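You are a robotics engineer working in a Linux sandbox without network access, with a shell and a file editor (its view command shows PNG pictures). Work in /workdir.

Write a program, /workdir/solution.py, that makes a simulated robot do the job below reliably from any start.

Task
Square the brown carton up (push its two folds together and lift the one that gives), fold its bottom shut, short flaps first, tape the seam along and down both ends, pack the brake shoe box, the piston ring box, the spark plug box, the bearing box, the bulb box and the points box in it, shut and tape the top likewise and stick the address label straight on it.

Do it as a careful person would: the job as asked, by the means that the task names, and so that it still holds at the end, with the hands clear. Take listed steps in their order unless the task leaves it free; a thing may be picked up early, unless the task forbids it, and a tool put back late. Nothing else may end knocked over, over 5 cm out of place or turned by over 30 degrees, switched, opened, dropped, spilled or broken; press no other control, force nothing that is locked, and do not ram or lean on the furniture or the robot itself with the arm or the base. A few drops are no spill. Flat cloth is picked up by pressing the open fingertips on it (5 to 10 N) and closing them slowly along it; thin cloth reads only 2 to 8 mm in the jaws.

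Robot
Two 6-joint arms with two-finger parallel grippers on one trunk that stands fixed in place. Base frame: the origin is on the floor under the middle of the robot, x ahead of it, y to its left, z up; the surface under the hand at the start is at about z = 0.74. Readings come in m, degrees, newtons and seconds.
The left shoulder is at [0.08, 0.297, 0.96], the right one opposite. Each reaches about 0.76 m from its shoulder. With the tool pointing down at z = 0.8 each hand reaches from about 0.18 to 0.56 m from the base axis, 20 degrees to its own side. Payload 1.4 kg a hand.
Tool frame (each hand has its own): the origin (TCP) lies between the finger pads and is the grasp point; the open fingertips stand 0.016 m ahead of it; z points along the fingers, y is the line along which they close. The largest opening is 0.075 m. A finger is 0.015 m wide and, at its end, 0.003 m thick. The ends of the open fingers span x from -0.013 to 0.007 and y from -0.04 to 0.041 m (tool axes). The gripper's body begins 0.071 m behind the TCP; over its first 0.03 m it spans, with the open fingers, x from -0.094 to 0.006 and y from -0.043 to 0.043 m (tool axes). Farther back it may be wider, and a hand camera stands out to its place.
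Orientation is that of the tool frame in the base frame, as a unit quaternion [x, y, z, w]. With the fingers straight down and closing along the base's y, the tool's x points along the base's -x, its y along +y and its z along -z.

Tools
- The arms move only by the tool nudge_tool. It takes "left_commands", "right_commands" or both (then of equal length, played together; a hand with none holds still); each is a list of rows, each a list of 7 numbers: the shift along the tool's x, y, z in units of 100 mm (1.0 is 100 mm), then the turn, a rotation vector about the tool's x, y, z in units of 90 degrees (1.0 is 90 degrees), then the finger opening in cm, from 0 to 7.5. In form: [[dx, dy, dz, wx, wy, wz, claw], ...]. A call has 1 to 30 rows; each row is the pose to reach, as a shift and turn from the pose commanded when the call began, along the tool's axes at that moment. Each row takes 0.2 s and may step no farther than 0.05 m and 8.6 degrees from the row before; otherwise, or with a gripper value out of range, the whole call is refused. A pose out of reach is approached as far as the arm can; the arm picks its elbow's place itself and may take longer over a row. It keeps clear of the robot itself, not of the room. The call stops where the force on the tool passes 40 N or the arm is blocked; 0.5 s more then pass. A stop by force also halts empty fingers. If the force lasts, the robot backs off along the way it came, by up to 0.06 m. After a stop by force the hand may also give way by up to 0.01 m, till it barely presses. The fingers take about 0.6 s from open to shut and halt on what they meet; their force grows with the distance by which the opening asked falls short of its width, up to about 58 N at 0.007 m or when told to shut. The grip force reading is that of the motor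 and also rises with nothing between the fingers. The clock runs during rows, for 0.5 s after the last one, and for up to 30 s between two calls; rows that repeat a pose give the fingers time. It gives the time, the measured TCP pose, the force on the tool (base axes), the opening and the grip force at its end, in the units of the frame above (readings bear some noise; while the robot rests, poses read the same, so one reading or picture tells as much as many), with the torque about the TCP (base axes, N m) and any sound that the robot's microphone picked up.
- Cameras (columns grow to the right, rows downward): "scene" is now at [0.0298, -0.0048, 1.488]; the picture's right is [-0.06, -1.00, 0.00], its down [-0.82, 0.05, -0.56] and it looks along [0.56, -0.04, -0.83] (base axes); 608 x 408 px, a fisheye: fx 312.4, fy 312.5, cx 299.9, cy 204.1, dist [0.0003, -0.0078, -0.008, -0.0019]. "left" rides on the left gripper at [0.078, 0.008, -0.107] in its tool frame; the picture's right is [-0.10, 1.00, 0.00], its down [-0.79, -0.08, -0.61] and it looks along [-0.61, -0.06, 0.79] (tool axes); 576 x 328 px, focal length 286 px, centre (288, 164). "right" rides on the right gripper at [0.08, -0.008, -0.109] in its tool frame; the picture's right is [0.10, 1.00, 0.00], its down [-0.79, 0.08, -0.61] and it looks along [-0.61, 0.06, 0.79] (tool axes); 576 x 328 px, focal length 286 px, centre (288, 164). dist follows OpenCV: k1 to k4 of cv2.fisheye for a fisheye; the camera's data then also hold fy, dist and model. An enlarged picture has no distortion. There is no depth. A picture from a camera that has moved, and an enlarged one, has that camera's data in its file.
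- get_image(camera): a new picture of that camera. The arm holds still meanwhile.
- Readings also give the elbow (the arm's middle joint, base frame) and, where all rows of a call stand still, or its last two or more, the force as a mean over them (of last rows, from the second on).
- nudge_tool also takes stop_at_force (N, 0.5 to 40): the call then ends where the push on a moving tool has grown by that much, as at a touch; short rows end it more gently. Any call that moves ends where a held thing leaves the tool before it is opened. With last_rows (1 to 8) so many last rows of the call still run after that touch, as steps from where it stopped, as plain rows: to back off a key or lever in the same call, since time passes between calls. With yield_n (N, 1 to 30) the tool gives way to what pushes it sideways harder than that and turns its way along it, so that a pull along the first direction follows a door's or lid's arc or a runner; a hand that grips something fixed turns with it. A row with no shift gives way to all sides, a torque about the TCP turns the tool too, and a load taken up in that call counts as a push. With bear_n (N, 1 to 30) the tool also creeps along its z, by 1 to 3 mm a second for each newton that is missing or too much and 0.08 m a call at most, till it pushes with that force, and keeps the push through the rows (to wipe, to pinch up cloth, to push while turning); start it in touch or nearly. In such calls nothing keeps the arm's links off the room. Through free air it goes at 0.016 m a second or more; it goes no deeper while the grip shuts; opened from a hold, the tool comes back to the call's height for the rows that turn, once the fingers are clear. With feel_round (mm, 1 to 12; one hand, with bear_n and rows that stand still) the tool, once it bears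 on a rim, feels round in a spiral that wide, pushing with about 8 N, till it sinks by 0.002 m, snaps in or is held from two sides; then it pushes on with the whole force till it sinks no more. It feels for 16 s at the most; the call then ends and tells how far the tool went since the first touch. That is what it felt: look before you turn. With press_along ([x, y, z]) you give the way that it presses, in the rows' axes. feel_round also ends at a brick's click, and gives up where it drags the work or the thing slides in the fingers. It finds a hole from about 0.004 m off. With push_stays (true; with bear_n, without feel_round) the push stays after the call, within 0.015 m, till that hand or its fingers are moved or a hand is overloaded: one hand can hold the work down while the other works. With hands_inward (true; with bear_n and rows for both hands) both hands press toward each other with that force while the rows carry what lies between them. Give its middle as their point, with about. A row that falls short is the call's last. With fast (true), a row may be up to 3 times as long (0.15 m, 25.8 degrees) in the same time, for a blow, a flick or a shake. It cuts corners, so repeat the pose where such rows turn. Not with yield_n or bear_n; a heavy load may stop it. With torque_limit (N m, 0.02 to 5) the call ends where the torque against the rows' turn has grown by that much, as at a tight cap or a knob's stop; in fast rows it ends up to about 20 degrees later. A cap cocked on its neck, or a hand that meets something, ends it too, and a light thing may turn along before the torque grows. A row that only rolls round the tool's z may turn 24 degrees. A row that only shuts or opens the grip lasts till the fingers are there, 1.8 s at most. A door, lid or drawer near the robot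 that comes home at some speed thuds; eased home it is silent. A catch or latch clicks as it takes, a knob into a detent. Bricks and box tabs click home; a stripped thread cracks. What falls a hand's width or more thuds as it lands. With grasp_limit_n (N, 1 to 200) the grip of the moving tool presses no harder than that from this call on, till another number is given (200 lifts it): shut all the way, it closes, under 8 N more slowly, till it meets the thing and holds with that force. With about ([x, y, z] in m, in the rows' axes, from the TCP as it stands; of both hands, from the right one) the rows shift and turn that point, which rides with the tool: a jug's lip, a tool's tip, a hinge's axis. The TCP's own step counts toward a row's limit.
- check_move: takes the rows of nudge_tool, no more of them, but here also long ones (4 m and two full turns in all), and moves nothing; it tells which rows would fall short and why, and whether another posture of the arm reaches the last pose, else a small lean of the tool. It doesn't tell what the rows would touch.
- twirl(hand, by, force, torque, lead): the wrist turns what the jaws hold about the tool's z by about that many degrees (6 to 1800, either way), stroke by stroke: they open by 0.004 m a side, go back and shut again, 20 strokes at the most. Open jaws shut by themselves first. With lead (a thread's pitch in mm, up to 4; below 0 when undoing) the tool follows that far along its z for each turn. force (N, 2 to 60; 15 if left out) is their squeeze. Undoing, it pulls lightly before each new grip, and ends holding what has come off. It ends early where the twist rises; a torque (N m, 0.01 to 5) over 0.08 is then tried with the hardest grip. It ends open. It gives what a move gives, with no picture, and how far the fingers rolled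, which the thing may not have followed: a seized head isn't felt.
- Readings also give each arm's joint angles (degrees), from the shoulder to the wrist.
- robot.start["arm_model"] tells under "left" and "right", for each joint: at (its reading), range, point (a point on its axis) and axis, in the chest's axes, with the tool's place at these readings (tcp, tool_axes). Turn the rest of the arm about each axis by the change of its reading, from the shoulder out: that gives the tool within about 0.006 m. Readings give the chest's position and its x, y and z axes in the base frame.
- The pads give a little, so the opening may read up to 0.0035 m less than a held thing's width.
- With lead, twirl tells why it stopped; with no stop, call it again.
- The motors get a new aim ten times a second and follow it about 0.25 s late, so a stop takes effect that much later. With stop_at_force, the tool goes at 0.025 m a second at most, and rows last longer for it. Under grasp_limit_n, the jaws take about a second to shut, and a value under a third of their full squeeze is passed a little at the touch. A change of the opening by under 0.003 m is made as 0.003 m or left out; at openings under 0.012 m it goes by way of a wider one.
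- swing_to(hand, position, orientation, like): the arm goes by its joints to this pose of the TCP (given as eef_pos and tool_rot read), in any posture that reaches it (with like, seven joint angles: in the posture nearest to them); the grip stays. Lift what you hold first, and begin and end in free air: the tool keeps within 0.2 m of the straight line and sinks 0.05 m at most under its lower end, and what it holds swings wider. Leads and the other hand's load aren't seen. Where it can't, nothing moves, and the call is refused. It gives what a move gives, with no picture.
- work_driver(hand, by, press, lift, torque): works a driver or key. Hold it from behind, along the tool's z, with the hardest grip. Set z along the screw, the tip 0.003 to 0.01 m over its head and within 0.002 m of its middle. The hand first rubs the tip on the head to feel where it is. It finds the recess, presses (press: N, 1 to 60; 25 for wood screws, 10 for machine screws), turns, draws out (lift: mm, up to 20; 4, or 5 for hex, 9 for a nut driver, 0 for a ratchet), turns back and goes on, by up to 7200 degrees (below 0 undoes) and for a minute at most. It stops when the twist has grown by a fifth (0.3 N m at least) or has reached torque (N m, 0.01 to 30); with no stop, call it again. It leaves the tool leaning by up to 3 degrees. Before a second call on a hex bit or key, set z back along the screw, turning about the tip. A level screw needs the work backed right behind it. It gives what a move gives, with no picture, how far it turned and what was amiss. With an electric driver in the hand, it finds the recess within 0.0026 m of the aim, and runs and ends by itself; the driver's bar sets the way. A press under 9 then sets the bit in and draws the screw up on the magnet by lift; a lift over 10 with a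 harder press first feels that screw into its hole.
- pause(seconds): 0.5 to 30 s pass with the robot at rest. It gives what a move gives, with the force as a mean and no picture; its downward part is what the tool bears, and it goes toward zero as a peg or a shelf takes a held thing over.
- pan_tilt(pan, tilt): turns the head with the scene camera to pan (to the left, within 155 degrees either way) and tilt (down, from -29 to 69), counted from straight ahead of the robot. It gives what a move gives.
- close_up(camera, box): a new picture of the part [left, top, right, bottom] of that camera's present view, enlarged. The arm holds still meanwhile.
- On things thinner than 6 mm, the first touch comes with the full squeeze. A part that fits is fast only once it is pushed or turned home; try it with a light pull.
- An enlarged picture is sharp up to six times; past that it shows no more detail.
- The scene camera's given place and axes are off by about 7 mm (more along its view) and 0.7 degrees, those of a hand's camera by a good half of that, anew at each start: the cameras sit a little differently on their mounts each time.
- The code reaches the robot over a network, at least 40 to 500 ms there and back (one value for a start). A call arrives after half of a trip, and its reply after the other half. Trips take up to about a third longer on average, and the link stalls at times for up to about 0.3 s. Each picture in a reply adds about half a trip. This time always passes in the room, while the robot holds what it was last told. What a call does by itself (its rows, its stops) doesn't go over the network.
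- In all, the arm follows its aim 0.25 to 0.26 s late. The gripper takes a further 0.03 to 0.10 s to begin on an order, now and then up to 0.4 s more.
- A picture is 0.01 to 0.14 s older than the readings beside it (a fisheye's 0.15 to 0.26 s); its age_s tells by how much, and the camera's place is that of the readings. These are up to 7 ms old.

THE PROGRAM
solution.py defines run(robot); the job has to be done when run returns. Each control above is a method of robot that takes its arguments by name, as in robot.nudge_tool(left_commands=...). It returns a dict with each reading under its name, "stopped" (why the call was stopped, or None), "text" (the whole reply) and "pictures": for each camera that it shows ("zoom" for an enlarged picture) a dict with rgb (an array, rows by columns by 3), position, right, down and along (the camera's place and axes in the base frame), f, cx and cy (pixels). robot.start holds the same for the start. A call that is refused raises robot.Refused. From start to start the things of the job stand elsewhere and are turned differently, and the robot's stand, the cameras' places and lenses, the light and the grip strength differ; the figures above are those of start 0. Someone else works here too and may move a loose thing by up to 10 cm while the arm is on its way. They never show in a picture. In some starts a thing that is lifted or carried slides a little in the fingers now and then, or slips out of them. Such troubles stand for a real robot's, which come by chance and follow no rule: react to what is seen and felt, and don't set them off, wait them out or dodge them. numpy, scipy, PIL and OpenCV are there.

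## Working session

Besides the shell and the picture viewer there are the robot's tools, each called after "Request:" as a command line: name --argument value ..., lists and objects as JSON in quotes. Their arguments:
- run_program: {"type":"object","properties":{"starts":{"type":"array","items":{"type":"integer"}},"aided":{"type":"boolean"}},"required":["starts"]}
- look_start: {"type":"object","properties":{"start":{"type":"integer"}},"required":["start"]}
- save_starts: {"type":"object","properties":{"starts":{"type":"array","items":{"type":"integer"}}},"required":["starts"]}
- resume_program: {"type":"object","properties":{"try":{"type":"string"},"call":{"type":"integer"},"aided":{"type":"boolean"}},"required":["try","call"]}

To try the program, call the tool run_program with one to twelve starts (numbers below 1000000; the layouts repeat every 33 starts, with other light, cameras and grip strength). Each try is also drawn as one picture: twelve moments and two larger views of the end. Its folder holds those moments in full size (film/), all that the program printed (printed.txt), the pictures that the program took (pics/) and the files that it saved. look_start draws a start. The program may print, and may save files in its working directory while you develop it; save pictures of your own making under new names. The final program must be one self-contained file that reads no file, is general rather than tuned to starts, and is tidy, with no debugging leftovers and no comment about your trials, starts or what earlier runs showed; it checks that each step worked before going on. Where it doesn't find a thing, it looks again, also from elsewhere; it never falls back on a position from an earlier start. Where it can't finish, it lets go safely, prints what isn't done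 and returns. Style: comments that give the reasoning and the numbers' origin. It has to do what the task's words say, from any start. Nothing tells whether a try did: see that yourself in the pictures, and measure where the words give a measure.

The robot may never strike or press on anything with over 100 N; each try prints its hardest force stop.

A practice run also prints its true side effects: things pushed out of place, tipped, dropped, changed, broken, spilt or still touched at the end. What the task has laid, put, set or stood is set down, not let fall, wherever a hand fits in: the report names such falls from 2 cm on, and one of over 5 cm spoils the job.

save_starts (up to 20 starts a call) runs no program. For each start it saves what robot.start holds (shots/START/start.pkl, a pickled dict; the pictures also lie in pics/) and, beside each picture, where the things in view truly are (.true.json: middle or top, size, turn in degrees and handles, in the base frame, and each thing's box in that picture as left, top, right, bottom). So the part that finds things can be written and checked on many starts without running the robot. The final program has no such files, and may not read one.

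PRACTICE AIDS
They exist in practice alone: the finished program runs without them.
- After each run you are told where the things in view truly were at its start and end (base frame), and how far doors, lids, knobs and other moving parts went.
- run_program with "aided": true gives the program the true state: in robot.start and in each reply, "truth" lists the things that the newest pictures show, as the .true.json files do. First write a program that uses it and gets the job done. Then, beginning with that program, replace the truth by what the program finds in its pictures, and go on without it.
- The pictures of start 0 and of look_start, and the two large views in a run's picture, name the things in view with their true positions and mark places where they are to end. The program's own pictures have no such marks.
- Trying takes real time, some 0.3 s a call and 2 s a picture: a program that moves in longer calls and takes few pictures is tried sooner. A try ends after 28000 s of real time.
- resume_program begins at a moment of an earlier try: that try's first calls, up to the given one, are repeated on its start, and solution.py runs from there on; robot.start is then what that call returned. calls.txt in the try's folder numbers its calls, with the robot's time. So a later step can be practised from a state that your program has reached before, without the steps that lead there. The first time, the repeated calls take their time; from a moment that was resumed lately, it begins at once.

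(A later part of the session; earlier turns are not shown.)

```bash
cd /workdir; cat src/a_base.py src/b_arm.py
```

```text
"""Set up a flat carton, tape its bottom, pack six boxes, tape its top and label it.

The head camera finds every thing by fitting a model of it to an enlarged picture. Every step is
looked at afterwards and done again if it did not take. The arms are soft, so a force is applied
by aiming past the contact by what the joints give under that force.
Units: metres, degrees, newtons. Positions are in the base frame unless a comment says otherwise.
"""
from dataclasses import dataclass, field, replace
from functools import lru_cache
from itertools import product

import cv2
import numpy as np
from scipy.optimize import least_squares
from scipy.spatial.distance import cdist
from scipy.spatial.transform import Rotation

# --------------------------------------------------------------------------------------- geometry

X, Y, Z = np.eye(3)
FLAT = np.array([1.0, 1.0, 0.0])  # multiplying by this drops the height
DOWN = np.diag([-1.0, 1.0, -1.0])  # tool pointing down, jaws closing along y, camera at the back
TABLE = 0.74


class Trouble(Exception):
    """A step went wrong in a way that calls for a new look and another attempt."""


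def vec(*parts):
    return np.array(parts, float)


def norm(v):
    return np.linalg.norm(v, axis=-1)


def unit(v):
    return v / np.linalg.norm(v, axis=-1, keepdims=True)


def lerp(a, b, t):
    return np.asarray(a, float) * (1 - t) + np.asarray(b, float) * t


def cos(deg):
    return np.cos(np.radians(deg))


def sin(deg):
    return np.sin(np.radians(deg))


def heading(deg):
    return vec(cos(deg), sin(deg), 0)


def bearing(v):
    return np.degrees(np.arctan2(v[..., 1], v[..., 0]))


def wrap(deg, period=360):
    return (deg + period / 2) % period - period / 2


def rot(axis, deg):
    """Rotation matrix about an axis; an array of angles gives a stack of them."""
    x, y, z = unit(axis)
    k = np.array([[0, -z, y], [z, 0, -x], [-y, x, 0]])
    a = np.radians(np.asarray(deg, float))[..., None, None]
    return np.eye(3) + np.sin(a) * k + (1 - np.cos(a)) * (k @ k)


def turn_between(a, b):
    """Rotation vector in degrees, in the axes of a, that turns a into b."""
    return Rotation.from_matrix(a.T @ b).as_rotvec(degrees=True)


def turned(rotvec):
    return Rotation.from_rotvec(rotvec, degrees=True).as_matrix()


def frame(z, y):
    """Axes with the given z, and y as near to the given one as it can be."""
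    z = unit(z)
    x = unit(np.cross(y, z))
    return np.column_stack([x, np.cross(z, x), z])


def tilted(towards, tilt, roll):
    """Tool axes: tilted from straight down towards a bearing, then rolled about the fingers."""
    return rot(Z, towards) @ rot(Y, -tilt) @ DOWN @ rot(Z, roll)


@dataclass
class Block:
    """A cuboid. Spheres, here and below, are arrays whose last axis is x, y, z, radius."""

    centre: np.ndarray
    axes: np.ndarray
    half: np.ndarray

    def gap(self, spheres):
        d = np.abs((spheres[..., :3] - self.centre) @ self.axes) - self.half
        return norm(np.maximum(d, 0)) + np.minimum(d.max(-1), 0) - spheres[..., 3]

    def corners(self):
        return self.centre + grid(*[(-1, 1)] * 3).T * self.half @ self.axes.T

    def blocks(self):
        return [self]

    def parts(self):
        return [self.corners()]

    def points(self, counts=(5, 3, 2)):
        """A lattice of points that fills it, as spheres without a radius."""
        lattice = grid(*(np.linspace(-1, 1, n) for n in counts)).T
        return np.c_[self.centre + lattice * self.half @ self.axes.T, np.zeros(len(lattice))]


def placed(spheres, origin, axes):
    """Spheres given in a frame, in the frame around it."""
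    return np.c_[origin + spheres[:, :3] @ axes.T, spheres[:, 3]]


def grid(*values):
    """All combinations of the given values: one array for each argument."""
    return np.array(list(product(*values)), float).T


# ------------------------------------------------------------------------------------------- arms

# Joint ranges and link lengths are those of robot.start["arm_model"], less 2 degrees at each stop.
# The elbow (third joint) is straight at 13.8 degrees and is kept a little more bent than that.
JOINT_LOW = vec(-146, -86, 19, -86, 4, -116)
JOINT_HIGH = vec(171, 116, 173, 86, 176, 116)
UPPER_ARM, FOREARM, FOREARM_KINK, WRIST_LINK = 0.264, 0.25224, 13.761, 0.074
TIP_AHEAD = 0.016  # the fingertips stand this far ahead of the TCP
TIP_TO_WRIST = vec(-0.044, 0, -0.1823)  # in tool axes
STIFFNESS = vec(80, 80, 80, 10, 10, 10)  # N m per radian: how the joints give under a steady push
WIDE = 0.075  # largest opening
TOOL_DOWN = vec(0, 25, 105, 50, 90, 0)  # a posture in the middle of the work


def slack(q):
    """Degrees left to the nearest joint stop; negative if a posture can't be taken."""
    return np.minimum(q - JOINT_LOW, JOINT_HIGH - q).min(-1)


@lru_cache
def hand_spheres(opening):
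    """The gripper in tool axes about the fingertips: wedge fingers, body, wrist, camera stalk."""
    spheres = []
    for z, back, thick in ((0, -0.006, 0.003), (-0.012, -0.015, 0.004), (-0.024, -0.025, 0.006),
                           (-0.036, -0.035, 0.01), (-0.049, -0.048, 0.014), (-0.061, -0.07, 0.019),
                           (-0.072, -0.094, 0.023)):
        spheres += [(x, side * (opening / 2 + thick), z, 0)
                    for x in np.linspace(back, 0.006, 3) for side in (-1, 1)]
    for x, side in product((-0.094, -0.044, 0.006), (-1, 0, 1)):
        spheres += [(x, side * max(0.043, opening / 2 + 0.026), -0.082, 0),
                    (x, side * 0.043, -0.111, 0)]
    spheres += [(-0.044, 0, z, 0.03) for z in (-0.096, -0.126, -0.151)]
    spheres += [(0.086, 0, -0.138, 0.018), (0.05, 0, -0.14, 0.007), (0.02, 0, -0.14, 0.007)]
    return np.array(spheres)


@dataclass
class Goal:
    """Where the fingertips are wanted, the opening (None keeps it), and the force to exert."""

    tip: np.ndarray
    axes: np.ndarray
    jaws: float = None
    push: np.ndarray = field(default_factory=lambda: np.zeros(3))

    def moved(self, by, **changes):
        return replace(self, tip=self.tip + by, **changes)


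@dataclass
class Load:
    """What a hand holds, in tool axes about the fingertips."""

    spheres: np.ndarray
    contact: np.ndarray = field(default_factory=lambda: np.zeros(3))  # where a push acts
    weight: float = 0.0
    centre: np.ndarray = field(default_factory=lambda: np.zeros(3))


class Arm:
    """Kinematics and state of one arm. Poses are those of the point between the fingertips."""

    def __init__(self, name):
        self.name = name
        self.side = 1 if name == "left" else -1
        self.base = vec(0.06, 0.3 * self.side, 0.96)
        self.flange = np.array([[1, 0, 0], [0, 0, -self.side], [0, self.side, 0]], float)
        self.trim = np.zeros(3)  # added to every aim, against friction and sag
        self.offsets, self.shift = np.zeros(6), np.zeros(3)  # true minus read: joints, base
        self.load = None
        self.tip = self.axes = self.joints = self.opening = None  # readings
        self.aim = self.sent = None  # the goal last asked for, and the pose sent for it

    def calibrate(self, offsets, shift):
        """Take joint offsets into account. The readings are nearly right with the tool pointing
        down, so the base is shifted to make up for the offsets there, and then by shift more."""
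        self.offsets, self.shift = offsets, np.zeros(3)
        self.shift = shift + self.chain(TOOL_DOWN, raw=True)[0] - self.chain(TOOL_DOWN)[0]

    def read(self, reply):
        axes = Rotation.from_quat(reply[self.name + "_tool_rot"]).as_matrix()
        tip = reply[self.name + "_eef_pos"] + axes[:, 2] * TIP_AHEAD
        self.joints = self.inverse(tip + self.shift, axes) + self.offsets
        self.tip, self.axes = self.chain(self.joints)[:2]
        self.opening = reply[self.name + "_opening"]

    def resync(self):
        """After a stop the robot takes the measured pose for the commanded one."""
        jaws = self.aim.jaws if self.aim else self.opening
        self.aim = Goal(self.tip, self.axes, jaws)
        self.sent = Goal(*self.chain(self.joints, raw=True)[:2], jaws)
        self.trim = np.zeros(3)

    def with_jaws(self, goal):
        return replace(goal, jaws=self.aim.jaws) if goal.jaws is None else goal

    def chain(self, q, raw=False):
        """For joint readings (one set or a stack): tip, tool axes, joint points and joint axes.
        With raw, as the robot itself reckons them."""
        base = self.base if raw else self.base + self.shift
        q = np.moveaxis(q if raw else q + self.offsets, -1, 0)
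        swivel = rot(Z, -self.side * q[0])
        up, across = swivel[..., 2], swivel[..., 1]
        upper, fore, link = (swivel @ rot(Y, a) for a in
                             (q[1], q[1] + q[2] - FOREARM_KINK, q[1] + q[2] + q[3]))
        shoulder = base + 0.02 * swivel[..., 0]
        elbow = shoulder + UPPER_ARM * upper[..., 2]
        cuff = elbow + FOREARM * fore[..., 2]
        wrist = cuff + WRIST_LINK * link[..., 2]
        axes = link @ rot(X, -self.side * q[4]) @ self.flange @ rot(Z, -self.side * q[5])
        points = [base + 0 * wrist, shoulder, elbow, cuff, wrist, wrist]
        hinges = [-self.side * up, across, across, across, -self.side * link[..., 0],
                  -self.side * axes[..., 2]]
        return wrist - axes @ TIP_TO_WRIST, axes, np.stack(points, -2), np.stack(hinges, -2)

    def inverse(self, tip, axes):
        """Joint readings for a pose or a stack. Out of reach, the elbow comes out below its range."""
        reach = tip + axes @ TIP_TO_WRIST - self.base - self.shift
        swivel = bearing(reach)
        local = rot(Z, -swivel) @ axes
        pitch = np.degrees(np.arctan2(local[..., 0, 2], local[..., 2, 2]))
        out = norm(reach[..., :2]) - 0.02 - WRIST_LINK * sin(pitch)
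        up = reach[..., 2] - WRIST_LINK * cos(pitch)
        bend = (out**2 + up**2 - UPPER_ARM**2 - FOREARM**2) / (2 * UPPER_ARM * FOREARM)
        elbow = np.degrees(np.arccos(np.clip(bend, -1, 1)))
        lift = np.degrees(np.arctan2(out, up)
                          - np.arctan2(FOREARM * sin(elbow), UPPER_ARM + FOREARM * cos(elbow)))
        elbow = elbow + FOREARM_KINK - 170 * np.maximum(0, bend - 1)
        wrist = np.degrees(np.arccos(np.clip(-self.side * local[..., 1, 2], -1, 1)))
        roll = bearing((rot(Y, -pitch) @ local)[..., 0, :])
        return np.stack([-self.side * swivel, lift, elbow, wrap(pitch - lift - elbow), wrist,
                         self.side * roll], -1) - self.offsets

    def solve(self, tip, axes):
        """Joint angles within range. If need be the tool leans, so that the tip stays on target."""
        q = self.inverse(tip, axes)
        start = np.clip(q, JOINT_LOW, JOINT_HIGH)
        if np.array_equal(q, start):
            return q

        def miss(joints):
            there, held, _, _ = self.chain(joints)
            return np.r_[(there - tip) * 1e4, turn_between(axes, held)]  # 1 mm counts as 10 degrees

        return least_squares(miss, start, bounds=(JOINT_LOW - 1e-6, JOINT_HIGH + 1e-6), xtol=1e-4).x

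    def command(self, goal):
        """The pose to send, so that the soft joints end up at the goal and exert its push."""
        q = self.solve(goal.tip + self.trim, goal.axes)
        tip, axes, points, hinges = self.chain(q)
        forces = [(tip, goal.push)]
        if self.load:
            forces = [(tip + axes @ self.load.contact, goal.push),
                      (tip + axes @ self.load.centre, Z * self.load.weight)]
        torque = sum((hinges * np.cross(at - points, force)).sum(1) for at, force in forces)
        q = np.clip(q + np.degrees(torque / STIFFNESS), JOINT_LOW - 1, JOINT_HIGH + 1)
        return Goal(*self.chain(q, raw=True)[:2], goal.jaws)

    def spheres(self, q, opening=None):
        """The hand, its load and then, as the last 13, the links, for one or more postures."""
        tip, axes, points, hinges = self.chain(q)
        hand = hand_spheres(self.aim.jaws if opening is None else opening)
        if self.load:
            hand = np.vstack([hand, self.load.spheres])
        _, shoulder, elbow, cuff, wrist, _ = np.moveaxis(points, -2, 0)
        links = [wrist, wrist + hinges[..., 4, :] * self.side * 0.05, cuff]
        links += [lerp(a, b, t) for a, b in ((cuff, elbow), (elbow, shoulder))
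                  for t in (0.2, 0.4, 0.6, 0.8, 1)]
        centres = np.concatenate([tip[..., None, :] + hand[:, :3] @ np.swapaxes(axes, -1, -2),
                                  np.stack(links, -2)], -2)
        radii = np.r_[hand[:, 3], 0.035, 0.035, [0.046] * 6, [0.05] * 5]
        return np.concatenate([centres, centres[..., :1] * 0 + radii[:, None]], -1)

    def contact(self, pose=None):
        """The working point (the fingertips, or that of a held tool) in a pose or as read."""
        pose = pose or self
        return pose.tip + pose.axes @ self.load.contact if self.load else pose.tip

    def correct(self, along=np.eye(3), gain=0.7):
        """Trim away the present position error along those directions in which nothing touches."""
        error = self.contact(self.aim) - self.contact()
        for direction in along:
            self.trim = self.trim + gain * direction * np.clip(error @ direction, -0.012, 0.012)
        self.trim = np.clip(self.trim, -0.02, 0.02)
        return max(abs(error @ direction) for direction in along)


class Rig:
    """Both arms: straight moves in contact, and planned moves through free air."""

    def __init__(self, robot):
        self.robot = robot
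        self.left, self.right = self.arms = Arm("left"), Arm("right")
        self.heard = []
        self.random = np.random.default_rng(0)
        self.read(robot.start)
        for arm in self.arms:
            arm.resync()

    def read(self, reply):
        if "left_eef_pos" in reply:
            for arm in self.arms:
                arm.read(reply)
        for line in reply["text"].splitlines():
            if line.startswith("heard:"):
                self.heard += line[6:].replace(",", " ").split()
        return reply

    def pause(self, seconds):
        self.read(self.robot.pause(seconds=seconds))

    def send(self, poses, **options):
        """Play lists of poses {arm: [Goal]} together, split into the rows and calls allowed."""
        rows = {arm: [arm.sent] for arm in poses}
        for k in range(len(next(iter(poses.values())))):
            legs = {arm: (rows[arm][-1], poses[arm][k]) for arm in poses}
            count = max(steps(*leg, 0.035, 7.5) for leg in legs.values())
            for arm, leg in legs.items():
                rows[arm] += [blend(*leg, (i + 1) / count) for i in range(count)]
        for first in range(1, len(next(iter(rows.values()))), 30):
            commands = {arm.name + "_commands": [row(arm.sent, p) for p in path[first:first + 30]]
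                        for arm, path in rows.items()}
            reply = self.read(self.robot.nudge_tool(**commands, **options))
            for arm, path in rows.items():
                arm.sent = path[first:first + 30][-1]
            if reply["stopped"] or "out of reach" in reply["text"]:
                for arm in rows:
                    arm.resync()
                raise Trouble(reply["stopped"] or "a pose was out of reach")

    def move(self, paths, step=0.02, turn=6, hold=0, **options):
        """Straight lines through {arm: goal or list of goals}; step and turn are per 0.2 s row."""
        paths = {arm: path if isinstance(path, list) else [path] for arm, path in paths.items()}
        poses = {arm: [] for arm in paths}
        for goals in zip(*paths.values()):
            goals = [arm.with_jaws(goal) for arm, goal in zip(paths, goals)]
            count = max(steps(arm.aim, goal, step, turn) for arm, goal in zip(paths, goals))
            for arm, goal in zip(paths, goals):
                poses[arm] += [arm.command(blend(arm.aim, goal, (i + 1) / count))
                               for i in range(count)]
                arm.aim = goal
        self.send({arm: path + path[-1:] * hold for arm, path in poses.items()}, **options)

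    def settle(self, *arms, within=0.0015):
        """Trim the arms onto their aims; they have to be in free air."""
        for _ in range(3):
            if max(arm.correct() for arm in arms) < within:
                break
            self.move({arm: arm.aim for arm in arms}, hold=1)

    def grip(self, arm, opening, force=200):
        self.move({arm: replace(arm.aim, jaws=opening)}, hold=4, grasp_limit_n=force)

    def other(self, arm):
        return self.right if arm is self.left else self.left

    def clearance(self, arm, q, things, opening=None):
        """Least distance of the arm to the table, the things, the other arm and its own stand."""
        body = arm.spheres(q, opening)
        hand = body[..., :-13, :]
        gaps = [body[..., 2] - body[..., 3] - TABLE] + [thing.gap(body) for thing in things]
        gaps.append(norm(hand[..., :2]) - hand[..., 3] - 0.09)  # the head's mast
        gaps.append(norm(hand[..., :2] - arm.base[:2]) - hand[..., 3] - 0.075)  # own shoulder
        gaps.append(apart(body, self.other(arm).spheres(self.other(arm).joints)[::2]))
        return np.min([gap.min(-1) for gap in gaps], 0)

    def route(self, arm, start, end, things, opening):
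        """Postures from start to end that keep 2 cm off everything, or less near the two ends."""
        ends = np.array([start, end])
        tips, gaps = arm.chain(ends)[0], self.clearance(arm, ends, things, opening)

        def free(a, b):
            q = np.linspace(a, b, int(abs(b - a).max() / 2.5) + 2)
            needed = (gaps - 0.003 + 0.2 * cdist(arm.chain(q)[0], tips)).min(1)
            return (self.clearance(arm, q, things, opening) >= np.minimum(needed, 0.02)).all()

        if free(start, end):
            return [start, end]
        # Grow a random tree from either end, each node kept as the path that leads to it.
        trees = [[[start]], [[end]]]
        for k in range(2000):
            own, other = trees[k % 2], trees[1 - k % 2]
            path = own[self.random.integers(len(own))]
            q = np.clip(path[-1] + self.random.normal(0, 1, 6) * vec(9, 9, 9, 12, 12, 15),
                        JOINT_LOW, JOINT_HIGH)
            if not free(path[-1], q):
                continue
            own.append(path + [q])
            nearest = min(other, key=lambda p: norm(p[-1] - q))
            if free(q, nearest[-1]):
                path = (own[-1] + nearest[::-1])[::-1 if k % 2 else 1]
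                short, i = [start], 0
                while i < len(path) - 1:
                    i = next(j for j in range(len(path) - 1, i, -1)
                             if j == i + 1 or free(path[i], path[j]))
                    short.append(path[i])
                return short
        raise Trouble(f"no free way for the {arm.name} arm")

    def way(self, arm, goal, things):
        """One posture a row on the way to a goal, no part of the hand faster than 0.14 m/s."""
        start, end = arm.solve(arm.aim.tip, arm.aim.axes), arm.solve(goal.tip, goal.axes)
        route = self.route(arm, start, end, things, max(goal.jaws, arm.aim.jaws))
        postures = []
        for a, b in zip(route, route[1:]):
            swept = norm(np.diff(arm.spheres(np.linspace(a, b, 5))[..., :3], axis=0)).sum(0).max()
            count = int(max(swept / 0.028, abs(b - a).max() / 7)) + 1
            postures += list(np.linspace(a, b, count + 1)[1:])
        return postures

    def travel(self, goals, things):
        """Go to {arm: goal} through free air; both at once unless they would come near each other."""
        goals = {arm: arm.with_jaws(goal) for arm, goal in goals.items()}
        ways = {arm: self.way(arm, goal, things) for arm, goal in goals.items()}
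        count = max(map(len, ways.values())) + 1
        ways = {arm: way + way[-1:] * (count - len(way)) for arm, way in ways.items()}
        if len(ways) == 2:
            bodies = zip(*(arm.spheres(np.array(way)) for arm, way in ways.items()))
            if min(apart(a, b).min() for a, b in bodies) < 0.02:
                for arm, goal in goals.items():
                    self.travel({arm: goal}, things)
                return
        for arm, goal in goals.items():
            arm.aim, arm.trim = goal, np.zeros(3)
        self.send({arm: [arm.command(Goal(*arm.chain(q)[:2], arm.aim.jaws)) for q in way]
                   for arm, way in ways.items()})


def apart(spheres, others):
    """Distances between two arms, less 0.012 for the parts that the spheres leave out."""
    distances = cdist(spheres[..., :3].reshape(-1, 3), others[:, :3]) - others[:, 3]
    return distances.min(1).reshape(spheres.shape[:-1]) - spheres[..., 3] - 0.012


def steps(a, b, step, turn):
    """How many rows it takes from one goal to the next; a force builds up by 3 N a row."""
    return int(max(norm(b.tip - a.tip) / step, norm(turn_between(a.axes, b.axes)) / turn,
                   norm(b.push - a.push) / 3) - 1e-6) + 1


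def blend(a, b, t):
    return Goal(lerp(a.tip, b.tip, t), a.axes @ turned(turn_between(a.axes, b.axes) * t), b.jaws,
                lerp(a.push, b.push, t))


def row(origin, pose):
    """A pose as a row of nudge_tool: the TCP's shift in 0.1 m, the turn in 90 degrees, cm."""
    shift = pose.tip - origin.tip - (pose.axes[:, 2] - origin.axes[:, 2]) * TIP_AHEAD
    return [*(shift @ origin.axes * 10).tolist(),
            *(turn_between(origin.axes, pose.axes) / 90).tolist(),
            float(np.clip(pose.jaws, 0, WIDE) * 100)]
```

```bash
cd /workdir; cat src/c_view.py src/d_things.py
```

```text
# --------------------------------------------------------------------------------------- pictures

# Colours are told apart by log(R/G) and log(G/B), which shade and exposure leave alone. These are
# the ranges (low, high) of the two, measured with the carton's colour balanced to CARD_COLOUR.
CARD_COLOUR = vec(0.2, 0.36)
COLOURS = {
    "card": ((0.12, 0.28), (0.28, 0.46)),
    "wood": ((0.1, 0.27), (0.1, 0.28)),
    "grey": ((-0.12, 0.1), (-0.11, 0.17)),
    "blue": ((-3, -0.03), (-3, -0.14)),
    "green": ((-3, -0.14), (0.04, 3)),
    "red": ((0.36, 4), (-0.3, 0.25)),
    "orange": ((0.28, 1.2), (0.27, 4)),
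    "yellow": ((-0.1, 0.28), (0.48, 4)),
}


class View:
    """An enlarged picture (a pinhole view), with the camera's mounting error taken out."""

    def __init__(self, picture, mount, cast, shrink=2):
        rgb = cv2.resize(picture["rgb"], None, fx=1 / shrink, fy=1 / shrink,
                         interpolation=cv2.INTER_AREA)
        logs = np.log(cv2.GaussianBlur(rgb.astype(np.float32), (0, 0), 0.7) + 4)
        self.chroma = logs[..., :2] - logs[..., 1:] - cast
        self.light = logs.mean(-1)
        self.shape = self.light.shape
        self.focal = picture["f"] / shrink
        self.middle = vec(picture["cx"], picture["cy"]) / shrink - 0.5
        self.hidden = np.zeros(self.shape, bool)
        self.picture = picture
        self.remount(mount)

    def remount(self, mount):
        """mount: the camera's shift (3 numbers) and turn (3 more) from where it is said to be."""
        given = np.column_stack([self.picture[axis] for axis in ("right", "down", "along")])
        self.position = self.picture["position"] + given @ mount[:3]
        self.axes = given @ turned(mount[3:])

    def project(self, points):
        d = (points - self.position) @ self.axes
        return self.middle + self.focal * d[..., :2] / np.maximum(d[..., 2:], 0.05)

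    def locate(self, pixels, height):
        """The points at that height which these pixels show."""
        flat = (pixels - self.middle) / self.focal
        rays = flat @ self.axes[:, :2].T + self.axes[:, 2]
        return self.position + rays * (height - self.position[2]) / rays[..., 2:]

    def scale(self, points):
        """Pixels per metre at these points."""
        return self.focal / np.maximum((points - self.position) @ self.axes[:, 2], 0.05)

    def brush(self, point, size):
        return np.ones((round(size * self.scale(point)) | 1,) * 2, np.uint8)

    def mask(self, *colours):
        found = np.zeros(self.shape, bool)
        for colour in colours:
            low, high = np.transpose(COLOURS[colour])
            found |= ((self.chroma > low) & (self.chroma < high)).all(-1)
        return found

    def table_light(self):
        wood = self.light[self.mask("wood")]
        return np.median(wood if len(wood) else self.light)

    def draw(self, parts):
        """The silhouette of a body made of convex parts, each given by its corner points."""
        canvas = np.zeros(self.shape, np.uint8)
        for part in parts:
            hull = cv2.convexHull(np.rint(self.project(part) * 16).astype(np.int32))
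            cv2.fillConvexPoly(canvas, hull, 1, shift=4)
        return canvas

    def cover(self, spheres, margin):
        """The pixels that these spheres, grown by a margin, may hide."""
        canvas = np.zeros(self.shape, np.uint8)
        radii = (spheres[:, 3] + margin) * self.scale(spheres[:, :3])
        for pixel, radius in zip(self.project(spheres[:, :3]), radii):
            cv2.circle(canvas, np.rint(pixel).astype(int).tolist(), int(radius), 1, -1)
        return canvas > 0

    def sample(self, image, points):
        """The values of a map of this view at a grid of points."""
        return cv2.remap(image.astype(np.float32), self.project(points).astype(np.float32), None,
                         cv2.INTER_NEAREST)

    def patches(self, mask, least, most=np.inf):
        """The pixels of each patch of a mask whose area on the table is within these bounds."""
        _, labels = cv2.connectedComponents(mask.astype(np.uint8))
        patches = [np.argwhere(labels == k)[:, ::-1]
                   for k in np.flatnonzero(np.bincount(labels.ravel()) > 30) if k]
        return [patch for patch in patches
                if least < len(patch) / self.scale(self.locate(patch.mean(0), TABLE))**2 < most]

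    def fit(self, weights, parts, start, scales, prior=0.0, finest=0.04):
        """Parameters for which the silhouette of parts(parameters) gathers the most weight.

        A pattern search that tries each parameter alone and in pairs, so as not to stall on a
        ridge. With prior, straying from the start costs that share of the area per scale squared.
        """
        weights = weights.astype(np.float32)
        start, scales = np.asarray(start, float), np.asarray(scales, float)
        cost = np.asarray(prior) * self.draw(parts(start)).sum()

        def score(p):
            canvas = self.draw(parts(p))
            gathered = cv2.mean(weights, canvas)[0] * cv2.countNonZero(canvas)
            return gathered - (cost * ((p - start) / scales)**2).sum()

        single = np.eye(len(start))
        pairs = [a + sign * b for i, a in enumerate(single[:3]) for b in single[i + 1:]
                 for sign in (-1, 1)]
        best, value, size = start, score(start), 1.0
        while size > finest:
            before = value
            for direction, sign in product([*single, *pairs], (-1, 1)):
                while (tried := score(trial := best + sign * size * direction * scales)) > value:
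                    best, value = trial, tried
            size *= 1 if value > before + 0.002 * abs(before) else 0.5
        return best, value


# ----------------------------------------------------------------------------------------- things

# The carton, measured between its fold lines: half its length, half its width, its walls' height
# and its flaps' length. Its own x runs across it and its y along the seam.
LONG, SHORT, WALL, FLAP = 0.1115, 0.0765, 0.101, 0.075
CARD = 0.004  # thickness: by so much the short flaps are hinged below the long ones
SIDES = np.array([X, Y, -X, -Y])  # far, left, near, right while the carton's yaw is 0
FAR_SIDE, LEFT_SIDE, NEAR_SIDE, RIGHT_SIDE = range(4)

BOXES = {  # colour; length, width and height
    "brake shoe box": ("blue", vec(0.11, 0.052, 0.036)),
    "bulb box": ("grey", vec(0.07, 0.04, 0.038)),
    "spark plug box": ("yellow", vec(0.09, 0.026, 0.026)),
    "points box": ("orange", vec(0.055, 0.038, 0.024)),
    "bearing box": ("green", vec(0.054, 0.054, 0.022)),
    "piston ring box": ("red", vec(0.056, 0.056, 0.018)),
}
LABEL_HALF, LABEL_HEIGHT = vec(0.057, 0.038, 0), 0.815  # its x points from the free end inwards


@dataclass
class Tube:
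    """The carton lying on a long wall. At a rise of 0 degrees it is flat, at 90 it is square."""

    centre: np.ndarray  # of the wall that it lies on, at z = 0
    yaw: float
    rise: float
    taped: bool = False  # its far end is shut
    scales = (0.006, 0.006, 4, 8)

    @property
    def axes(self):
        return rot(Z, self.yaw)

    def at(self, across, along, z):
        return self.centre + self.axes @ vec(across, along, z)

    def numbers(self):
        return np.r_[self.centre[:2], self.yaw, self.rise]

    def having(self, p):
        return replace(self, centre=vec(p[0], p[1], 0), yaw=p[2], rise=np.clip(p[3], 0, 150))

    def parts(self):
        wall = 2 * SHORT - CARD
        layers = ((0, TABLE), (-wall * cos(self.rise), TABLE + 2 * CARD + wall * sin(self.rise)))
        ends = (-WALL / 2 - FLAP, WALL / 2 + (CARD if self.taped else FLAP))
        return [self.centre + vec(*((x, y + shift, z) for x in ends for y in (-LONG, LONG)
                                    for shift, z in layers)) @ self.axes.T]

    def blocks(self):
        local = self.parts()[0] @ self.axes
        return [Block(self.axes @ local.mean(0), self.axes, np.ptp(local, axis=0) / 2)]


@dataclass
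class Carton:
    """The carton standing: inverted, on the edges of its top flaps, or upright on its bottom."""

    centre: np.ndarray  # at z = 0
    yaw: float
    inverted: bool
    flaps: np.ndarray = field(default_factory=lambda: np.zeros(4))  # by side: 0 open, 90 shut
    skew: float = 0.0  # degrees out of square
    scales = (0.006, 0.006, 4, 3, 20, 20, 20, 20)

    @property
    def axes(self):
        return rot(Z, self.yaw)

    @property
    def top(self):
        """The height of the long flaps' hinges."""
        return TABLE + WALL + (FLAP + 0.001 if self.inverted else 0.002)

    def at(self, across, along, above):
        return self.centre + self.axes @ vec(across, along, self.top + above)

    def numbers(self):
        return np.r_[self.centre[:2], self.yaw, self.skew, self.flaps]

    def having(self, p):
        return replace(self, centre=vec(p[0], p[1], 0), yaw=p[2], skew=p[3],
                       flaps=np.clip(p[4:], -60, 90))

    def flap(self, side, angle):
        """The middle of a flap's hinge, and as axes its outer normal, hinge and way to its edge."""
        out = self.axes @ SIDES[side]
        along = np.cross(Z, out)
        hinge = self.at(*SIDES[side, :2] * (SHORT, LONG), -CARD * (side % 2))
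        return hinge, rot(along, -angle) @ np.column_stack([out, along, Z])

    def blocks(self):
        height = (self.top - TABLE) / 2
        blocks = [Block(self.at(0, 0, -height), self.axes, vec(SHORT, LONG, height))]
        for side, angle in enumerate(self.flaps):
            hinge, axes = self.flap(side, angle)
            half = vec(CARD / 4, (SHORT if side % 2 else LONG) - 0.002, FLAP / 2)
            blocks.append(Block(hinge + axes[:, 2] * FLAP / 2, axes, half))
        return blocks

    def parts(self):
        shear = np.outer(self.axes[:, 0], self.axes[:, 1]) * sin(self.skew)
        corners = [block.corners() for block in self.blocks()]
        return [points + (points - self.centre) @ shear for points in corners]


@dataclass
class Gun:
    """The tape gun. Its x runs from the handle to the roller and its z along the roll's axle."""

    origin: np.ndarray
    axes: np.ndarray
    HEIGHT = TABLE + 0.029  # of the origin while it lies on its side
    WEIGHT, CENTRE = 4.3, vec(0.04, 0, 0)  # from the joint torques while it is held
    ROLL, ROLL_RADIUS = vec(0.036, 0.01, 0), 0.055
    ROLLER, ROLLER_RADIUS = vec(0.1415, -0.05, 0), 0.012
    GRIP = vec(-0.05, -0.016, 0)  # on the handle, as near the roll as the fingers can go
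    SPHERES = vec(*[(x, -0.016, 0, 0.016) for x in np.linspace(-0.14, -0.04, 6)],
                  *[(*(vec(0.036, 0.01, 0) + 0.029 * heading(a)), 0.028) for a in range(0, 360, 45)],
                  *[(0.1415, -0.05, z, 0.012) for z in (-0.016, 0, 0.016)],
                  *[(0.11, -0.025, z, 0.017) for z in (-0.011, 0.011)])

    @property
    def centre(self):
        return self.at(self.CENTRE)

    def at(self, point):
        return self.origin + self.axes @ point

    def blocks(self):
        return [Block(self.at(centre), self.axes, vec(*half)) for centre, half in (
            ((-0.0875, -0.016, 0), (0.066, 0.0125, 0.012)), (self.ROLL, (0.05, 0.05, 0.027)),
            ((0.12, -0.035, 0), (0.033, 0.028, 0.027)))]

    def parts(self):
        """What shows red or orange: the handle and the roll."""
        rim = self.ROLL + self.ROLL_RADIUS * rot(Z, np.arange(0, 360, 15))[:, :, 0]
        roll = np.vstack([rim + 0.025 * Z, rim - 0.025 * Z])
        return [self.blocks()[0].corners(), self.origin + roll @ self.axes.T]

    def spheres(self):
        return placed(self.SPHERES, self.origin, self.axes)


def lying(point, yaw, half):
    """A block that lies on the table."""
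    return Block(vec(point[0], point[1], TABLE + half[2]), rot(Z, yaw), half)


def yaw_of(thing):
    return bearing(thing.axes[:, 0])


def shifted(before, now, distance=0.012, angle=6, period=180):
    """Whether a thing has left its place by more than two sightings of it differ."""
    return (norm((now.centre - before.centre)[:2]) > distance
            or abs(wrap(yaw_of(now) - yaw_of(before), period)) > angle)


def wall_at(y):
    return Block(vec(0.5, y - 0.2, 1), np.eye(3), vec(1, 0.2, 1))


def feeder_of(label):
    """The feeder under the label: 0.12 square, with the label's near end overhanging by 0.024."""
    return lying(label.centre + 0.026 * label.axes[:, 0], yaw_of(label), vec(0.059, 0.06, 0.0375))
```

```bash
cd /workdir; cat src/e_eyes.py src/f_bench.py
```

```text
# ------------------------------------------------------------------------------------------ sight

HEAD_TILT = 55  # from here the whole table is in view
BRIGHT_COLOURS = ("blue", "green", "red", "orange", "yellow")
# The last 0.04 of the shut fingers in tool axes: a wedge, measured in enlarged pictures.
FINGERS = vec(*((x, side * y, z) for z, back, y in ((0, -0.0047, 0.0013), (-0.04, -0.0363, 0.0085))
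                for x in (back, 0.007) for side in (-1, 1)))


def long_way(points):
    """The bearing, within 90 degrees of straight ahead, along which the points spread most."""
    return wrap(bearing(np.linalg.eigh(np.cov(points[:, :2].T))[1][:, 1]), 180)


class Eyes:
    """Finds things with the head camera."""

    def __init__(self, rig):
        self.rig = rig
        self.mount, self.cast = np.zeros(6), np.zeros(2)
        self.pan = self.head = self.edge = self.wall = self.card = None

    def turn(self, pan):
        if pan != self.pan:
            self.rig.read(self.rig.robot.pan_tilt(pan=pan, tilt=HEAD_TILT))
            self.pan = pan
            self.head = self.rig.robot.get_image(camera="scene")["pictures"]["scene"]

    def seek(self, what, find, *args):
        """What find(*args) finds, if need be with the head turned to either side."""
        for pan in (0, 20, -20):
            self.turn(pan)
            if found := find(*args):
                self.turn(0)
                return found
        self.turn(0)
        raise Trouble(f"{what} is not to be seen")

    def view(self, point, size, shrink=2):
        """An enlarged picture of that size around a point, knowing what the arms hide in it."""
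        head = self.head
        ray = point - head["position"]
        aside = vec(ray @ head["right"], ray @ head["down"])
        angle = np.arctan2(norm(aside), ray @ head["along"])  # a fisheye's radius grows with it
        radius = min(size / 2 * head["f"] / norm(ray), 200)
        limits = head["rgb"].shape[1::-1]
        pixel = np.clip(vec(head["cx"], head["cy"]) + head["f"] * angle * unit(aside),
                        radius, vec(*limits) - radius)
        box = np.r_[pixel - radius, pixel + radius].astype(int).tolist()
        reply = self.rig.read(self.rig.robot.close_up(camera="scene", box=box))
        view = View(reply["pictures"]["zoom"], self.mount, self.cast, shrink)
        for arm in self.rig.arms:
            body = view.cover(arm.spheres(arm.joints, arm.opening), 0.025)
            view.hidden |= body & ~view.mask("card", "wood", *BRIGHT_COLOURS)
        return view

    def balance(self):
        """Take the camera's colour cast from the carton, the largest patch of its colour."""
        view = self.view(vec(0.45, 0, TABLE), 0.8)
        for _ in range(3):
            patches = view.patches(view.mask("card") & (view.light > view.table_light()), 0.002)
            if not patches:
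                return False
            columns, rows = max(patches, key=len).T
            cast = np.median(view.chroma[rows, columns], 0) - CARD_COLOUR
            self.cast = self.cast + cast
            view.chroma -= cast
        return True

    def room(self):
        """Find the table's near edge, its right end (a wall) and the standing instruction card."""
        view = self.view(vec(0.45, -0.15, TABLE), 1.0, shrink=1)
        xs, ys = np.arange(0.12, 0.9, 0.002), np.arange(-0.7, 0.4, 0.004)
        points = grid(xs, ys, [TABLE]).T.reshape(len(xs), len(ys), 3)
        light, wood, grey = (view.sample(image, points) for image in
                             (view.light, view.mask("wood"), view.mask("grey")))
        # The floor is wooden too, but the table's edge shows as a step in brightness all along.
        counted = (wood[4:] > 0) & (abs(ys) < 0.4)
        step = np.ma.median(np.ma.array(light[4:] - light[:-4], mask=~counted), 1).filled(0)
        step[(xs[4:] > 0.42) | (counted.sum(1) < 50)] = 0
        self.edge = edge = xs[np.flatnonzero(step > 0.6 * step.max()).max()]
        front = (xs > edge + 0.01) & (xs < edge + 0.09)
        self.wall = ys[np.flatnonzero(wood[front].mean(0) > 0.6).min()]
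        # The card is the only grey thing on the table that is over 0.2 wide.
        grey[xs < edge + 0.3] = grey[xs > edge + 0.58] = grey[:, ys < self.wall + 0.2] = 0
        wide = cv2.morphologyEx(grey, cv2.MORPH_CLOSE, np.ones((5, 9)))
        wide = cv2.morphologyEx(wide, cv2.MORPH_OPEN, np.ones((3, 51)), borderValue=0)
        rows, columns = np.nonzero(wide)
        if not len(rows):
            return False
        foot = columns[rows < rows.min() + 12]
        ends = ys[foot.min()], ys[foot.max()]
        self.card = lying((xs[rows.min()] + 0.1, np.mean(ends)), 0, vec(0.1, np.ptp(ends) / 2, 0.17))
        return True

    def fingertip(self, arm):
        """The shut fingertips against the table or the carton: a view and their pixel, or None."""
        view = self.view(arm.tip, 0.13, shrink=1)
        grey = np.clip((0.2 - view.chroma.sum(-1)) / 0.1, -1, 1)  # wood has 0.35, the fingers 0
        shift, wedge = np.zeros(2), FINGERS @ arm.axes.T

        def tip(p):
            return arm.tip + view.axes[:, :2] @ p

        for radius in (0.035, 0.022, 0.022):
            weights = grey * view.cover(np.r_[tip(shift), 0][None], radius)
            shift, score = view.fit(weights, lambda p: [tip(p) + wedge], shift, (0.004, 0.004))
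        seen = weights.clip(0).sum()
        return (view, view.project(tip(shift))) if score > 0.9 * seen > 0 else None

    def carton(self, guesses, others=()):
        """The carton, as whichever of the guesses explains the picture best once fitted to it."""
        for size in (0.56, 0.9):
            view = self.view(guesses[0].blocks()[0].centre + 0.02 * Z, size)
            view.hidden |= (view.draw(others) > 0) | view.mask("orange")  # tape is orange
            card = view.mask("card") & ~view.hidden
            weights = np.where(view.hidden, 0, 2.0 * card - 1)
            patches = view.patches(card, 0.0035)
            if not patches:
                continue

            def fitted(guess):
                prior = np.r_[0, 0, 0, 2e-4, [3e-4] * 4][:len(guess.scales)]
                p, score = view.fit(weights, lambda p: guess.having(p).parts(), guess.numbers(),
                                    guess.scales, prior)
                shape = view.draw(guess.having(p).parts())
                area = sum(len(patch) for patch in patches
                           if len(patch) > 0.2 * shape.sum()
                           or shape[patch[:, 1], patch[:, 0]].mean() > 0.3)
                return score / max(area, (weights * shape).clip(0).sum(), 1), guess.having(p)

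            found = [fitted(guess) for guess in guesses]
            if max(f[0] for f in found) < 0.95:  # it has moved: start where the colour now is
                for guess, turn in product(guesses, (0, -30, 30)):
                    pixels = np.argwhere(view.draw(guess.parts()))[:, ::-1].mean(0)
                    now, before = view.locate(vec(np.vstack(patches).mean(0), pixels), TABLE + 0.08)
                    found.append(fitted(replace(guess, centre=guess.centre + now - before,
                                                yaw=guess.yaw + turn)))
            quality, best = max(found, key=lambda f: f[0])
            if quality > 0.9:
                return best
        return None

    def fit_box(self, view, name, guess):
        """A box fitted near a guess, and how well it stands out from the table around it."""
        colour = BOXES[name][0]
        foreign = view.mask("wood", "card", *(c for c in BRIGHT_COLOURS if c != colour))
        if colour == "orange":  # glare on its top gives it the carton's colour
            foreign &= ~(view.mask("card") & (view.light > view.table_light() + 0.1))
        foreign = cv2.morphologyEx(foreign.astype(np.uint8), cv2.MORPH_OPEN,
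                                   view.brush(guess.centre, 0.004))  # print is not table
        weights = (1.0 - 2 * foreign) * ~view.hidden
        p, _ = view.fit(weights, lambda p: [lying(p, p[2], guess.half).corners()],
                        np.r_[guess.centre[:2], yaw_of(guess)], (0.006, 0.006, 10), prior=1e-4)
        box = lying(p, p[2], guess.half)
        inside = (view.draw([box.corners()]) > 0) & ~view.hidden
        around = (view.draw([replace(box, half=box.half + 0.006).corners()]) > 0) & ~inside
        around &= ~view.hidden
        if not inside.any() or not around.any() or view.mask(colour)[inside].mean() < 0.12:
            return 0, box
        return weights[inside].mean() - weights[around].clip(0).mean(), box

    def box_in(self, view, name):
        """The best of the patches that have a box's colour, fitted."""
        colour, size = BOXES[name]
        found = [(0, None)]
        for patch in view.patches(view.mask(colour) & ~view.hidden, 0.0003, most=0.012):
            points = view.locate(patch, TABLE + 0.7 * size[2])
            middle = points.mean(0)
            if middle[0] > self.edge - 0.01 and self.card.gap(np.r_[middle, 0]) > 0:
                found += [self.fit_box(view, name, lying(middle, long_way(points) + turn, size / 2))
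                          for turn in (0, 45, 90)]
        return max(found, key=lambda f: f[0])

    def beside(self, carton, point, size):
        """A view in which the carton counts as hiding what is behind it."""
        view = self.view(point, size)
        view.hidden |= view.mask("card") & (cv2.dilate(view.draw(carton.parts()), None) > 0)
        return view

    def box(self, name, guess, carton):
        """A box on the table near where it was, or None."""
        quality, box = self.fit_box(self.beside(carton, guess.centre, 0.22), name, guess)
        if quality < 0.75:
            quality, box = self.box_in(self.beside(carton, guess.centre, 0.42), name)
            if quality > 0.6:
                quality, box = self.fit_box(self.beside(carton, box.centre, 0.22), name, box)
        return box if quality > 0.6 else None

    def boxes(self, names, carton):
        """Those of the named boxes that lie anywhere on the table."""
        views = [self.beside(carton, vec(0.5, y, TABLE), 0.6) for y in (0.38, 0.05)]
        found = {}
        for name in names:
            quality, box = max((self.box_in(view, name) for view in views), key=lambda f: f[0])
            if quality > 0.55 and (box := self.box(name, box, carton)):
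                found[name] = box
        return found

    def gun(self, near):
        """The gun lying on the table. Its roll is the widest patch of red and orange."""
        view = self.view(near, 0.56)
        colour = view.mask("red", "orange")
        depth = cv2.distanceTransform(cv2.dilate(colour.astype(np.uint8), np.ones((3, 3))),
                                      cv2.DIST_L2, 3)
        roll = view.locate(vec(*np.unravel_index(depth.argmax(), depth.shape)[::-1]), Gun.HEIGHT)
        weights = np.where(view.hidden, 0, 2.0 * colour - 1)

        def posed(p):
            return Gun(vec(p[0], p[1], Gun.HEIGHT) - rot(Z, p[2]) @ Gun.ROLL, rot(Z, p[2]))

        yaw = max(range(-180, 180, 5),
                  key=lambda a: (weights * view.draw(posed((*roll[:2], a)).parts())).sum())
        p, score = view.fit(weights, lambda p: posed(p).parts(), (*roll[:2], yaw), (0.005, 0.005, 3))
        area = view.draw(posed(p).parts())
        return posed(p) if score > max(0.8 * area[~view.hidden].sum(), 0.25 * area.sum()) else None

    def held_gun(self, arm, held):
        """The gun in the hand, in tool axes: it may sit otherwise than it was gripped."""
        def posed(p):
            axes = held.axes @ turned(vec(0, p[2], p[3]))
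            return Gun(held.at(Gun.GRIP + vec(p[0], 0, p[1])) - axes @ Gun.GRIP, axes)

        def parts(p):
            return [arm.tip + part @ arm.axes.T for part in posed(p).parts()]

        view = self.view(parts(np.zeros(4))[1].mean(0) + 0.02 * Z, 0.34)
        weights = np.where(view.hidden, 0, 2.0 * view.mask("red", "orange") - 1)
        p, score = view.fit(weights, parts, np.zeros(4), (0.005, 0.005, 3, 2),
                            prior=(1e-3, 2e-3, 1e-3, 2e-3))
        return posed(p) if score > 0.5 * view.draw(parts(p)).sum() else None

    def bare(self, known):
        """A test of whether points of the table are free of everything but the known things."""
        view = self.view(vec(0.45, 0.3, TABLE), 0.8)
        own = cv2.dilate(view.draw([part for thing in known for part in thing.parts()]),
                         view.brush(vec(0.45, 0.3, TABLE), 0.015))
        free = view.mask("wood") | (own > 0)
        return lambda points: view.sample(free, points[None] * FLAT + TABLE * Z).mean() > 0.9

    def label(self, near, height, size=0.3):
        """The label lying level at a height: a patch of its size, brighter than the carton."""
        view = self.view(vec(near[0], near[1], height), size)
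        found = [(0, None)]
        for level in (0.5, 0.7, 0.9):  # log brightness above the table; the paper has 0.9 to 1.2
            white = view.mask("grey") & (view.light > view.table_light() + level)
            white = cv2.morphologyEx(white.astype(np.uint8), cv2.MORPH_CLOSE,
                                     view.brush(near, 0.008)) > 0  # wider than the print
            for patch in view.patches(white, 0.004, most=0.014):
                points = view.locate(patch, height)

                def posed(p):
                    return Block(vec(p[0], p[1], height), rot(Z, p[2]), LABEL_HALF)

                p, score = view.fit(2.0 * white - 1, lambda p: [posed(p).corners()],
                                    (*points.mean(0)[:2], long_way(points)), (0.003, 0.003, 3))
                found.append((score / max(len(patch), view.draw([posed(p).corners()]).sum()),
                              posed(p)))
        quality, label = max(found, key=lambda f: f[0])
        return label if quality > 0.75 else None


# ------------------------------------------------------------------------------------------ bench

# High and to the sides, where the arms hide nothing on the table.
REST = {"left": vec(-15, 0, 80, 45, 90, 0), "right": vec(0, 0, 80, 45, 90, 0)}
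# Whatever lies about on the table unnoticed stays below this layer.
CLUTTER = Block(vec(0.6, 0, TABLE), np.eye(3), vec(0.42, 1, 0.035))


class Bench:
    """The robot at the table, and what it knows of the things on it."""

    def __init__(self, robot):
        self.rig = Rig(robot)
        self.left, self.right = self.arms = self.rig.arms
        self.eyes = Eyes(self.rig)
        self.fixtures = [wall_at(-0.385)]  # until the wall is seen: just beyond the right shoulder
        self.carton = self.gun = self.label = None
        self.spot = self.gun_home = self.gun_park = self.held_gun = None
        self.boxes = {}

    def loose(self, *without):
        return [thing for thing in (self.carton, self.gun, *self.boxes.values())
                if thing and not any(thing is other for other in without)]

    def things(self, *without):
        return self.fixtures + [block for thing in self.loose(*without) for block in thing.blocks()]

    def go(self, goals):
        self.rig.travel(goals, self.things() + [CLUTTER])

    def rest(self, *arms):
        self.go({arm: Goal(*arm.chain(REST[arm.name])[:2]) for arm in arms or self.arms})

    def ease(self, arm, tips, axes, things, opening):
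        """How easy poses are to take: 1 with 8 degrees left in each joint and 6 mm of room."""
        q = arm.inverse(tips, axes)
        ease = slack(q) / 8
        if (ok := ease > 0).any():
            ease[ok] = np.minimum(ease[ok], self.rig.clearance(arm, q[ok], things, opening) / 0.006)
        return ease

    def see_carton(self, *guesses):
        others = [part for thing in self.loose(self.carton) for part in thing.parts()]
        self.carton = self.eyes.seek("the carton", self.eyes.carton, guesses or [self.carton], others)
        return self.carton

    def see_gun(self):
        self.gun = self.eyes.seek("the tape gun", self.eyes.gun, self.gun.origin)
        return self.gun

    def see_box(self, name):
        def find():
            return (self.eyes.box(name, self.boxes[name], self.carton) if name in self.boxes else None
                    ) or self.eyes.boxes([name], self.carton).get(name)

        self.boxes[name] = self.eyes.seek("the " + name, find)
        return self.boxes[name]

    def approach(self, goals):
        """Bring the hands next to the carton, and make sure that it is still there."""
        before = self.carton
        self.go(goals)
        self.rig.settle(*goals)
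        if shifted(before, self.see_carton()):
            raise Trouble("the carton has moved")
        self.carton = before  # the view without the arms in it was the better one

    def back_off(self):
        """Stop pushing, draw the hands back along their fingers, and go to rest."""
        for arm in self.arms:
            arm.trim = np.zeros(3)
        self.rig.move({arm: Goal(arm.tip, arm.axes) for arm in self.arms})
        for arm, _ in product(self.arms, range(6)):
            if self.rig.clearance(arm, arm.joints, self.things()) < 0.015:
                away = 0.02 * (Z - arm.axes[:, 2])
                self.rig.move({arm: arm.aim.moved(away)}, step=0.01)
        self.rest()

    def attempt(self, action, *args, tries=4):
        """Do action(bench, *args); after trouble, back off and begin it anew."""
        for left in reversed(range(tries)):
            try:
                return action(self, *args)
            except Trouble as trouble:
                if not left:
                    raise
                print(f"{trouble}; trying again")
                self.back_off()


def survey(bench):
    """Find everything. Where to look first follows from the table's near edge and its right end."""
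    eyes = bench.eyes
    eyes.seek("the carton", eyes.balance)
    eyes.seek("the instruction card", eyes.room)
    corner = vec(eyes.edge, eyes.wall, 0)
    bench.see_carton(bench.carton or Tube(corner + vec(0.15, 0.58, 0), 0, 0))
    bench.gun = eyes.seek("the tape gun", eyes.gun, corner + vec(0.22, 0.22, Gun.HEIGHT))
    bench.label = eyes.seek("the label", eyes.label, corner + vec(0.33, 0.1, 0), LABEL_HEIGHT, 0.5)
    bench.fixtures = [wall_at(eyes.wall), eyes.card, feeder_of(bench.label)]
    bench.boxes = eyes.boxes(BOXES, bench.carton)
    for name in BOXES.keys() - bench.boxes.keys():
        bench.see_box(name)
    # Both arms work best at x = 0.41 straight ahead; the carton has to stay on the table as it
    # is turned there, and clear of the gun.
    beside_gun = max(block.corners()[:, 1].max() for block in bench.gun.blocks())
    bench.spot = vec(np.clip(0.41, eyes.edge + 0.105, eyes.edge + 0.19),
                     max(0.03, beside_gun + 0.16), 0)


def touch_table(bench, arm, axes):
    """Set the shut fingertips on a free part of the table; False if there is none in reach."""
    tips = grid(np.arange(bench.eyes.edge + 0.03, 0.66, 0.02), np.arange(-0.42, 0.43, 0.02),
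                [TABLE + 0.04]).T
    # Judged 4 cm higher, things and all, so that the table itself does not count.
    things = [replace(thing, centre=thing.centre + 0.04 * Z) for thing in bench.things()]
    ease = np.minimum(bench.ease(arm, tips, axes, things, 0) / 4,
                      slack(arm.inverse(tips - 0.06 * Z, axes)) / 15)
    best = np.argmax(np.minimum(ease, 1) - 0.5 * norm(tips[:, :2] - (0.42, 0.1 * arm.side)))
    if ease[best] < 0.7:
        return False
    bench.go({arm: Goal(tips[best] + 0.02 * Z, axes, 0)})
    # Aimed 18 mm below the table, the fingers touch it for certain, with about 3 N.
    bench.rig.move({arm: Goal(tips[best] - 0.058 * Z, axes)}, step=0.01, hold=2)
    return True


def calibrate(bench):
    """Bring the head camera and both arms into agreement with each other and with the table.

    Each hand shows its fingertips to the camera in several postures, and touches the table in
    some. Least squares then gives the camera's mounting error and each arm's joint offsets.
    """
    rig, eyes = bench.rig, bench.eyes
    sights, touches = [], []

    def show(arm):
        if seen := eyes.fingertip(arm):
            sights.append((arm, arm.joints, *seen))

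    for arm in bench.arms:
        side = arm.side
        for towards, tilt, roll in ((-20, 10, 0), (-90, 50, -60), (-10, 50, 0)):
            if touch_table(bench, arm, tilted(towards * side, tilt, roll * side)):
                touches.append((arm, arm.joints))
                show(arm)
                rig.move({arm: arm.aim.moved(0.08 * Z)})
        for along, height, tilt, roll in ((0.1, 0.84, 50, -130), (-0.04, 0.86, 55, -40),
                                          (0.06, 0.98, 55, -100)):
            # On the line from the camera to the carton, the fingers stand out against it.
            behind = bench.carton.at(-0.03, along * side - 0.075, TABLE)
            tip = lerp(behind, eyes.head["position"],
                       (height - TABLE) / (eyes.head["position"][2] - TABLE))
            bench.go({arm: Goal(tip, tilted(-80 * side, tilt, roll * side), 0)})
            show(arm)
        bench.rest(arm)

    def misfit(x):
        """In standard deviations: 1 mm for a measurement, and for the unknowns what the robot's
        description leads one to expect. Only the first wrist joint is off by whole degrees."""
        eyes.mount = x[:6] * vec(0.005, 0.005, 0.007, 0.45, 0.45, 0.45)
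        for arm, p in zip(bench.arms, x[6:].reshape(2, 8)):
            arm.calibrate(np.r_[p[:5] * vec(0.4, 0.4, 0.4, 3, 1), 0], p[5:] * 0.002)
        errors = []
        for arm, q, view, pixel in sights:
            view.remount(eyes.mount)
            tip = arm.chain(q)[0]
            errors += list((view.project(tip) - pixel) / view.scale(tip))
        for arm, q in touches:
            tip, axes, _, _ = arm.chain(q)
            errors.append(tip[2] + (FINGERS @ axes[2]).min() - TABLE)
        return np.r_[np.array(errors) / 0.001, x]

    if min(sum(sight[0] is arm for sight in sights) for arm in bench.arms) < 3:
        raise Trouble("the fingertips were not seen often enough")
    misfit(least_squares(misfit, np.zeros(22), loss="soft_l1", f_scale=2).x)


def get_ready(bench):
    bench.rest()
    survey(bench)
    calibrate(bench)
    survey(bench)
```

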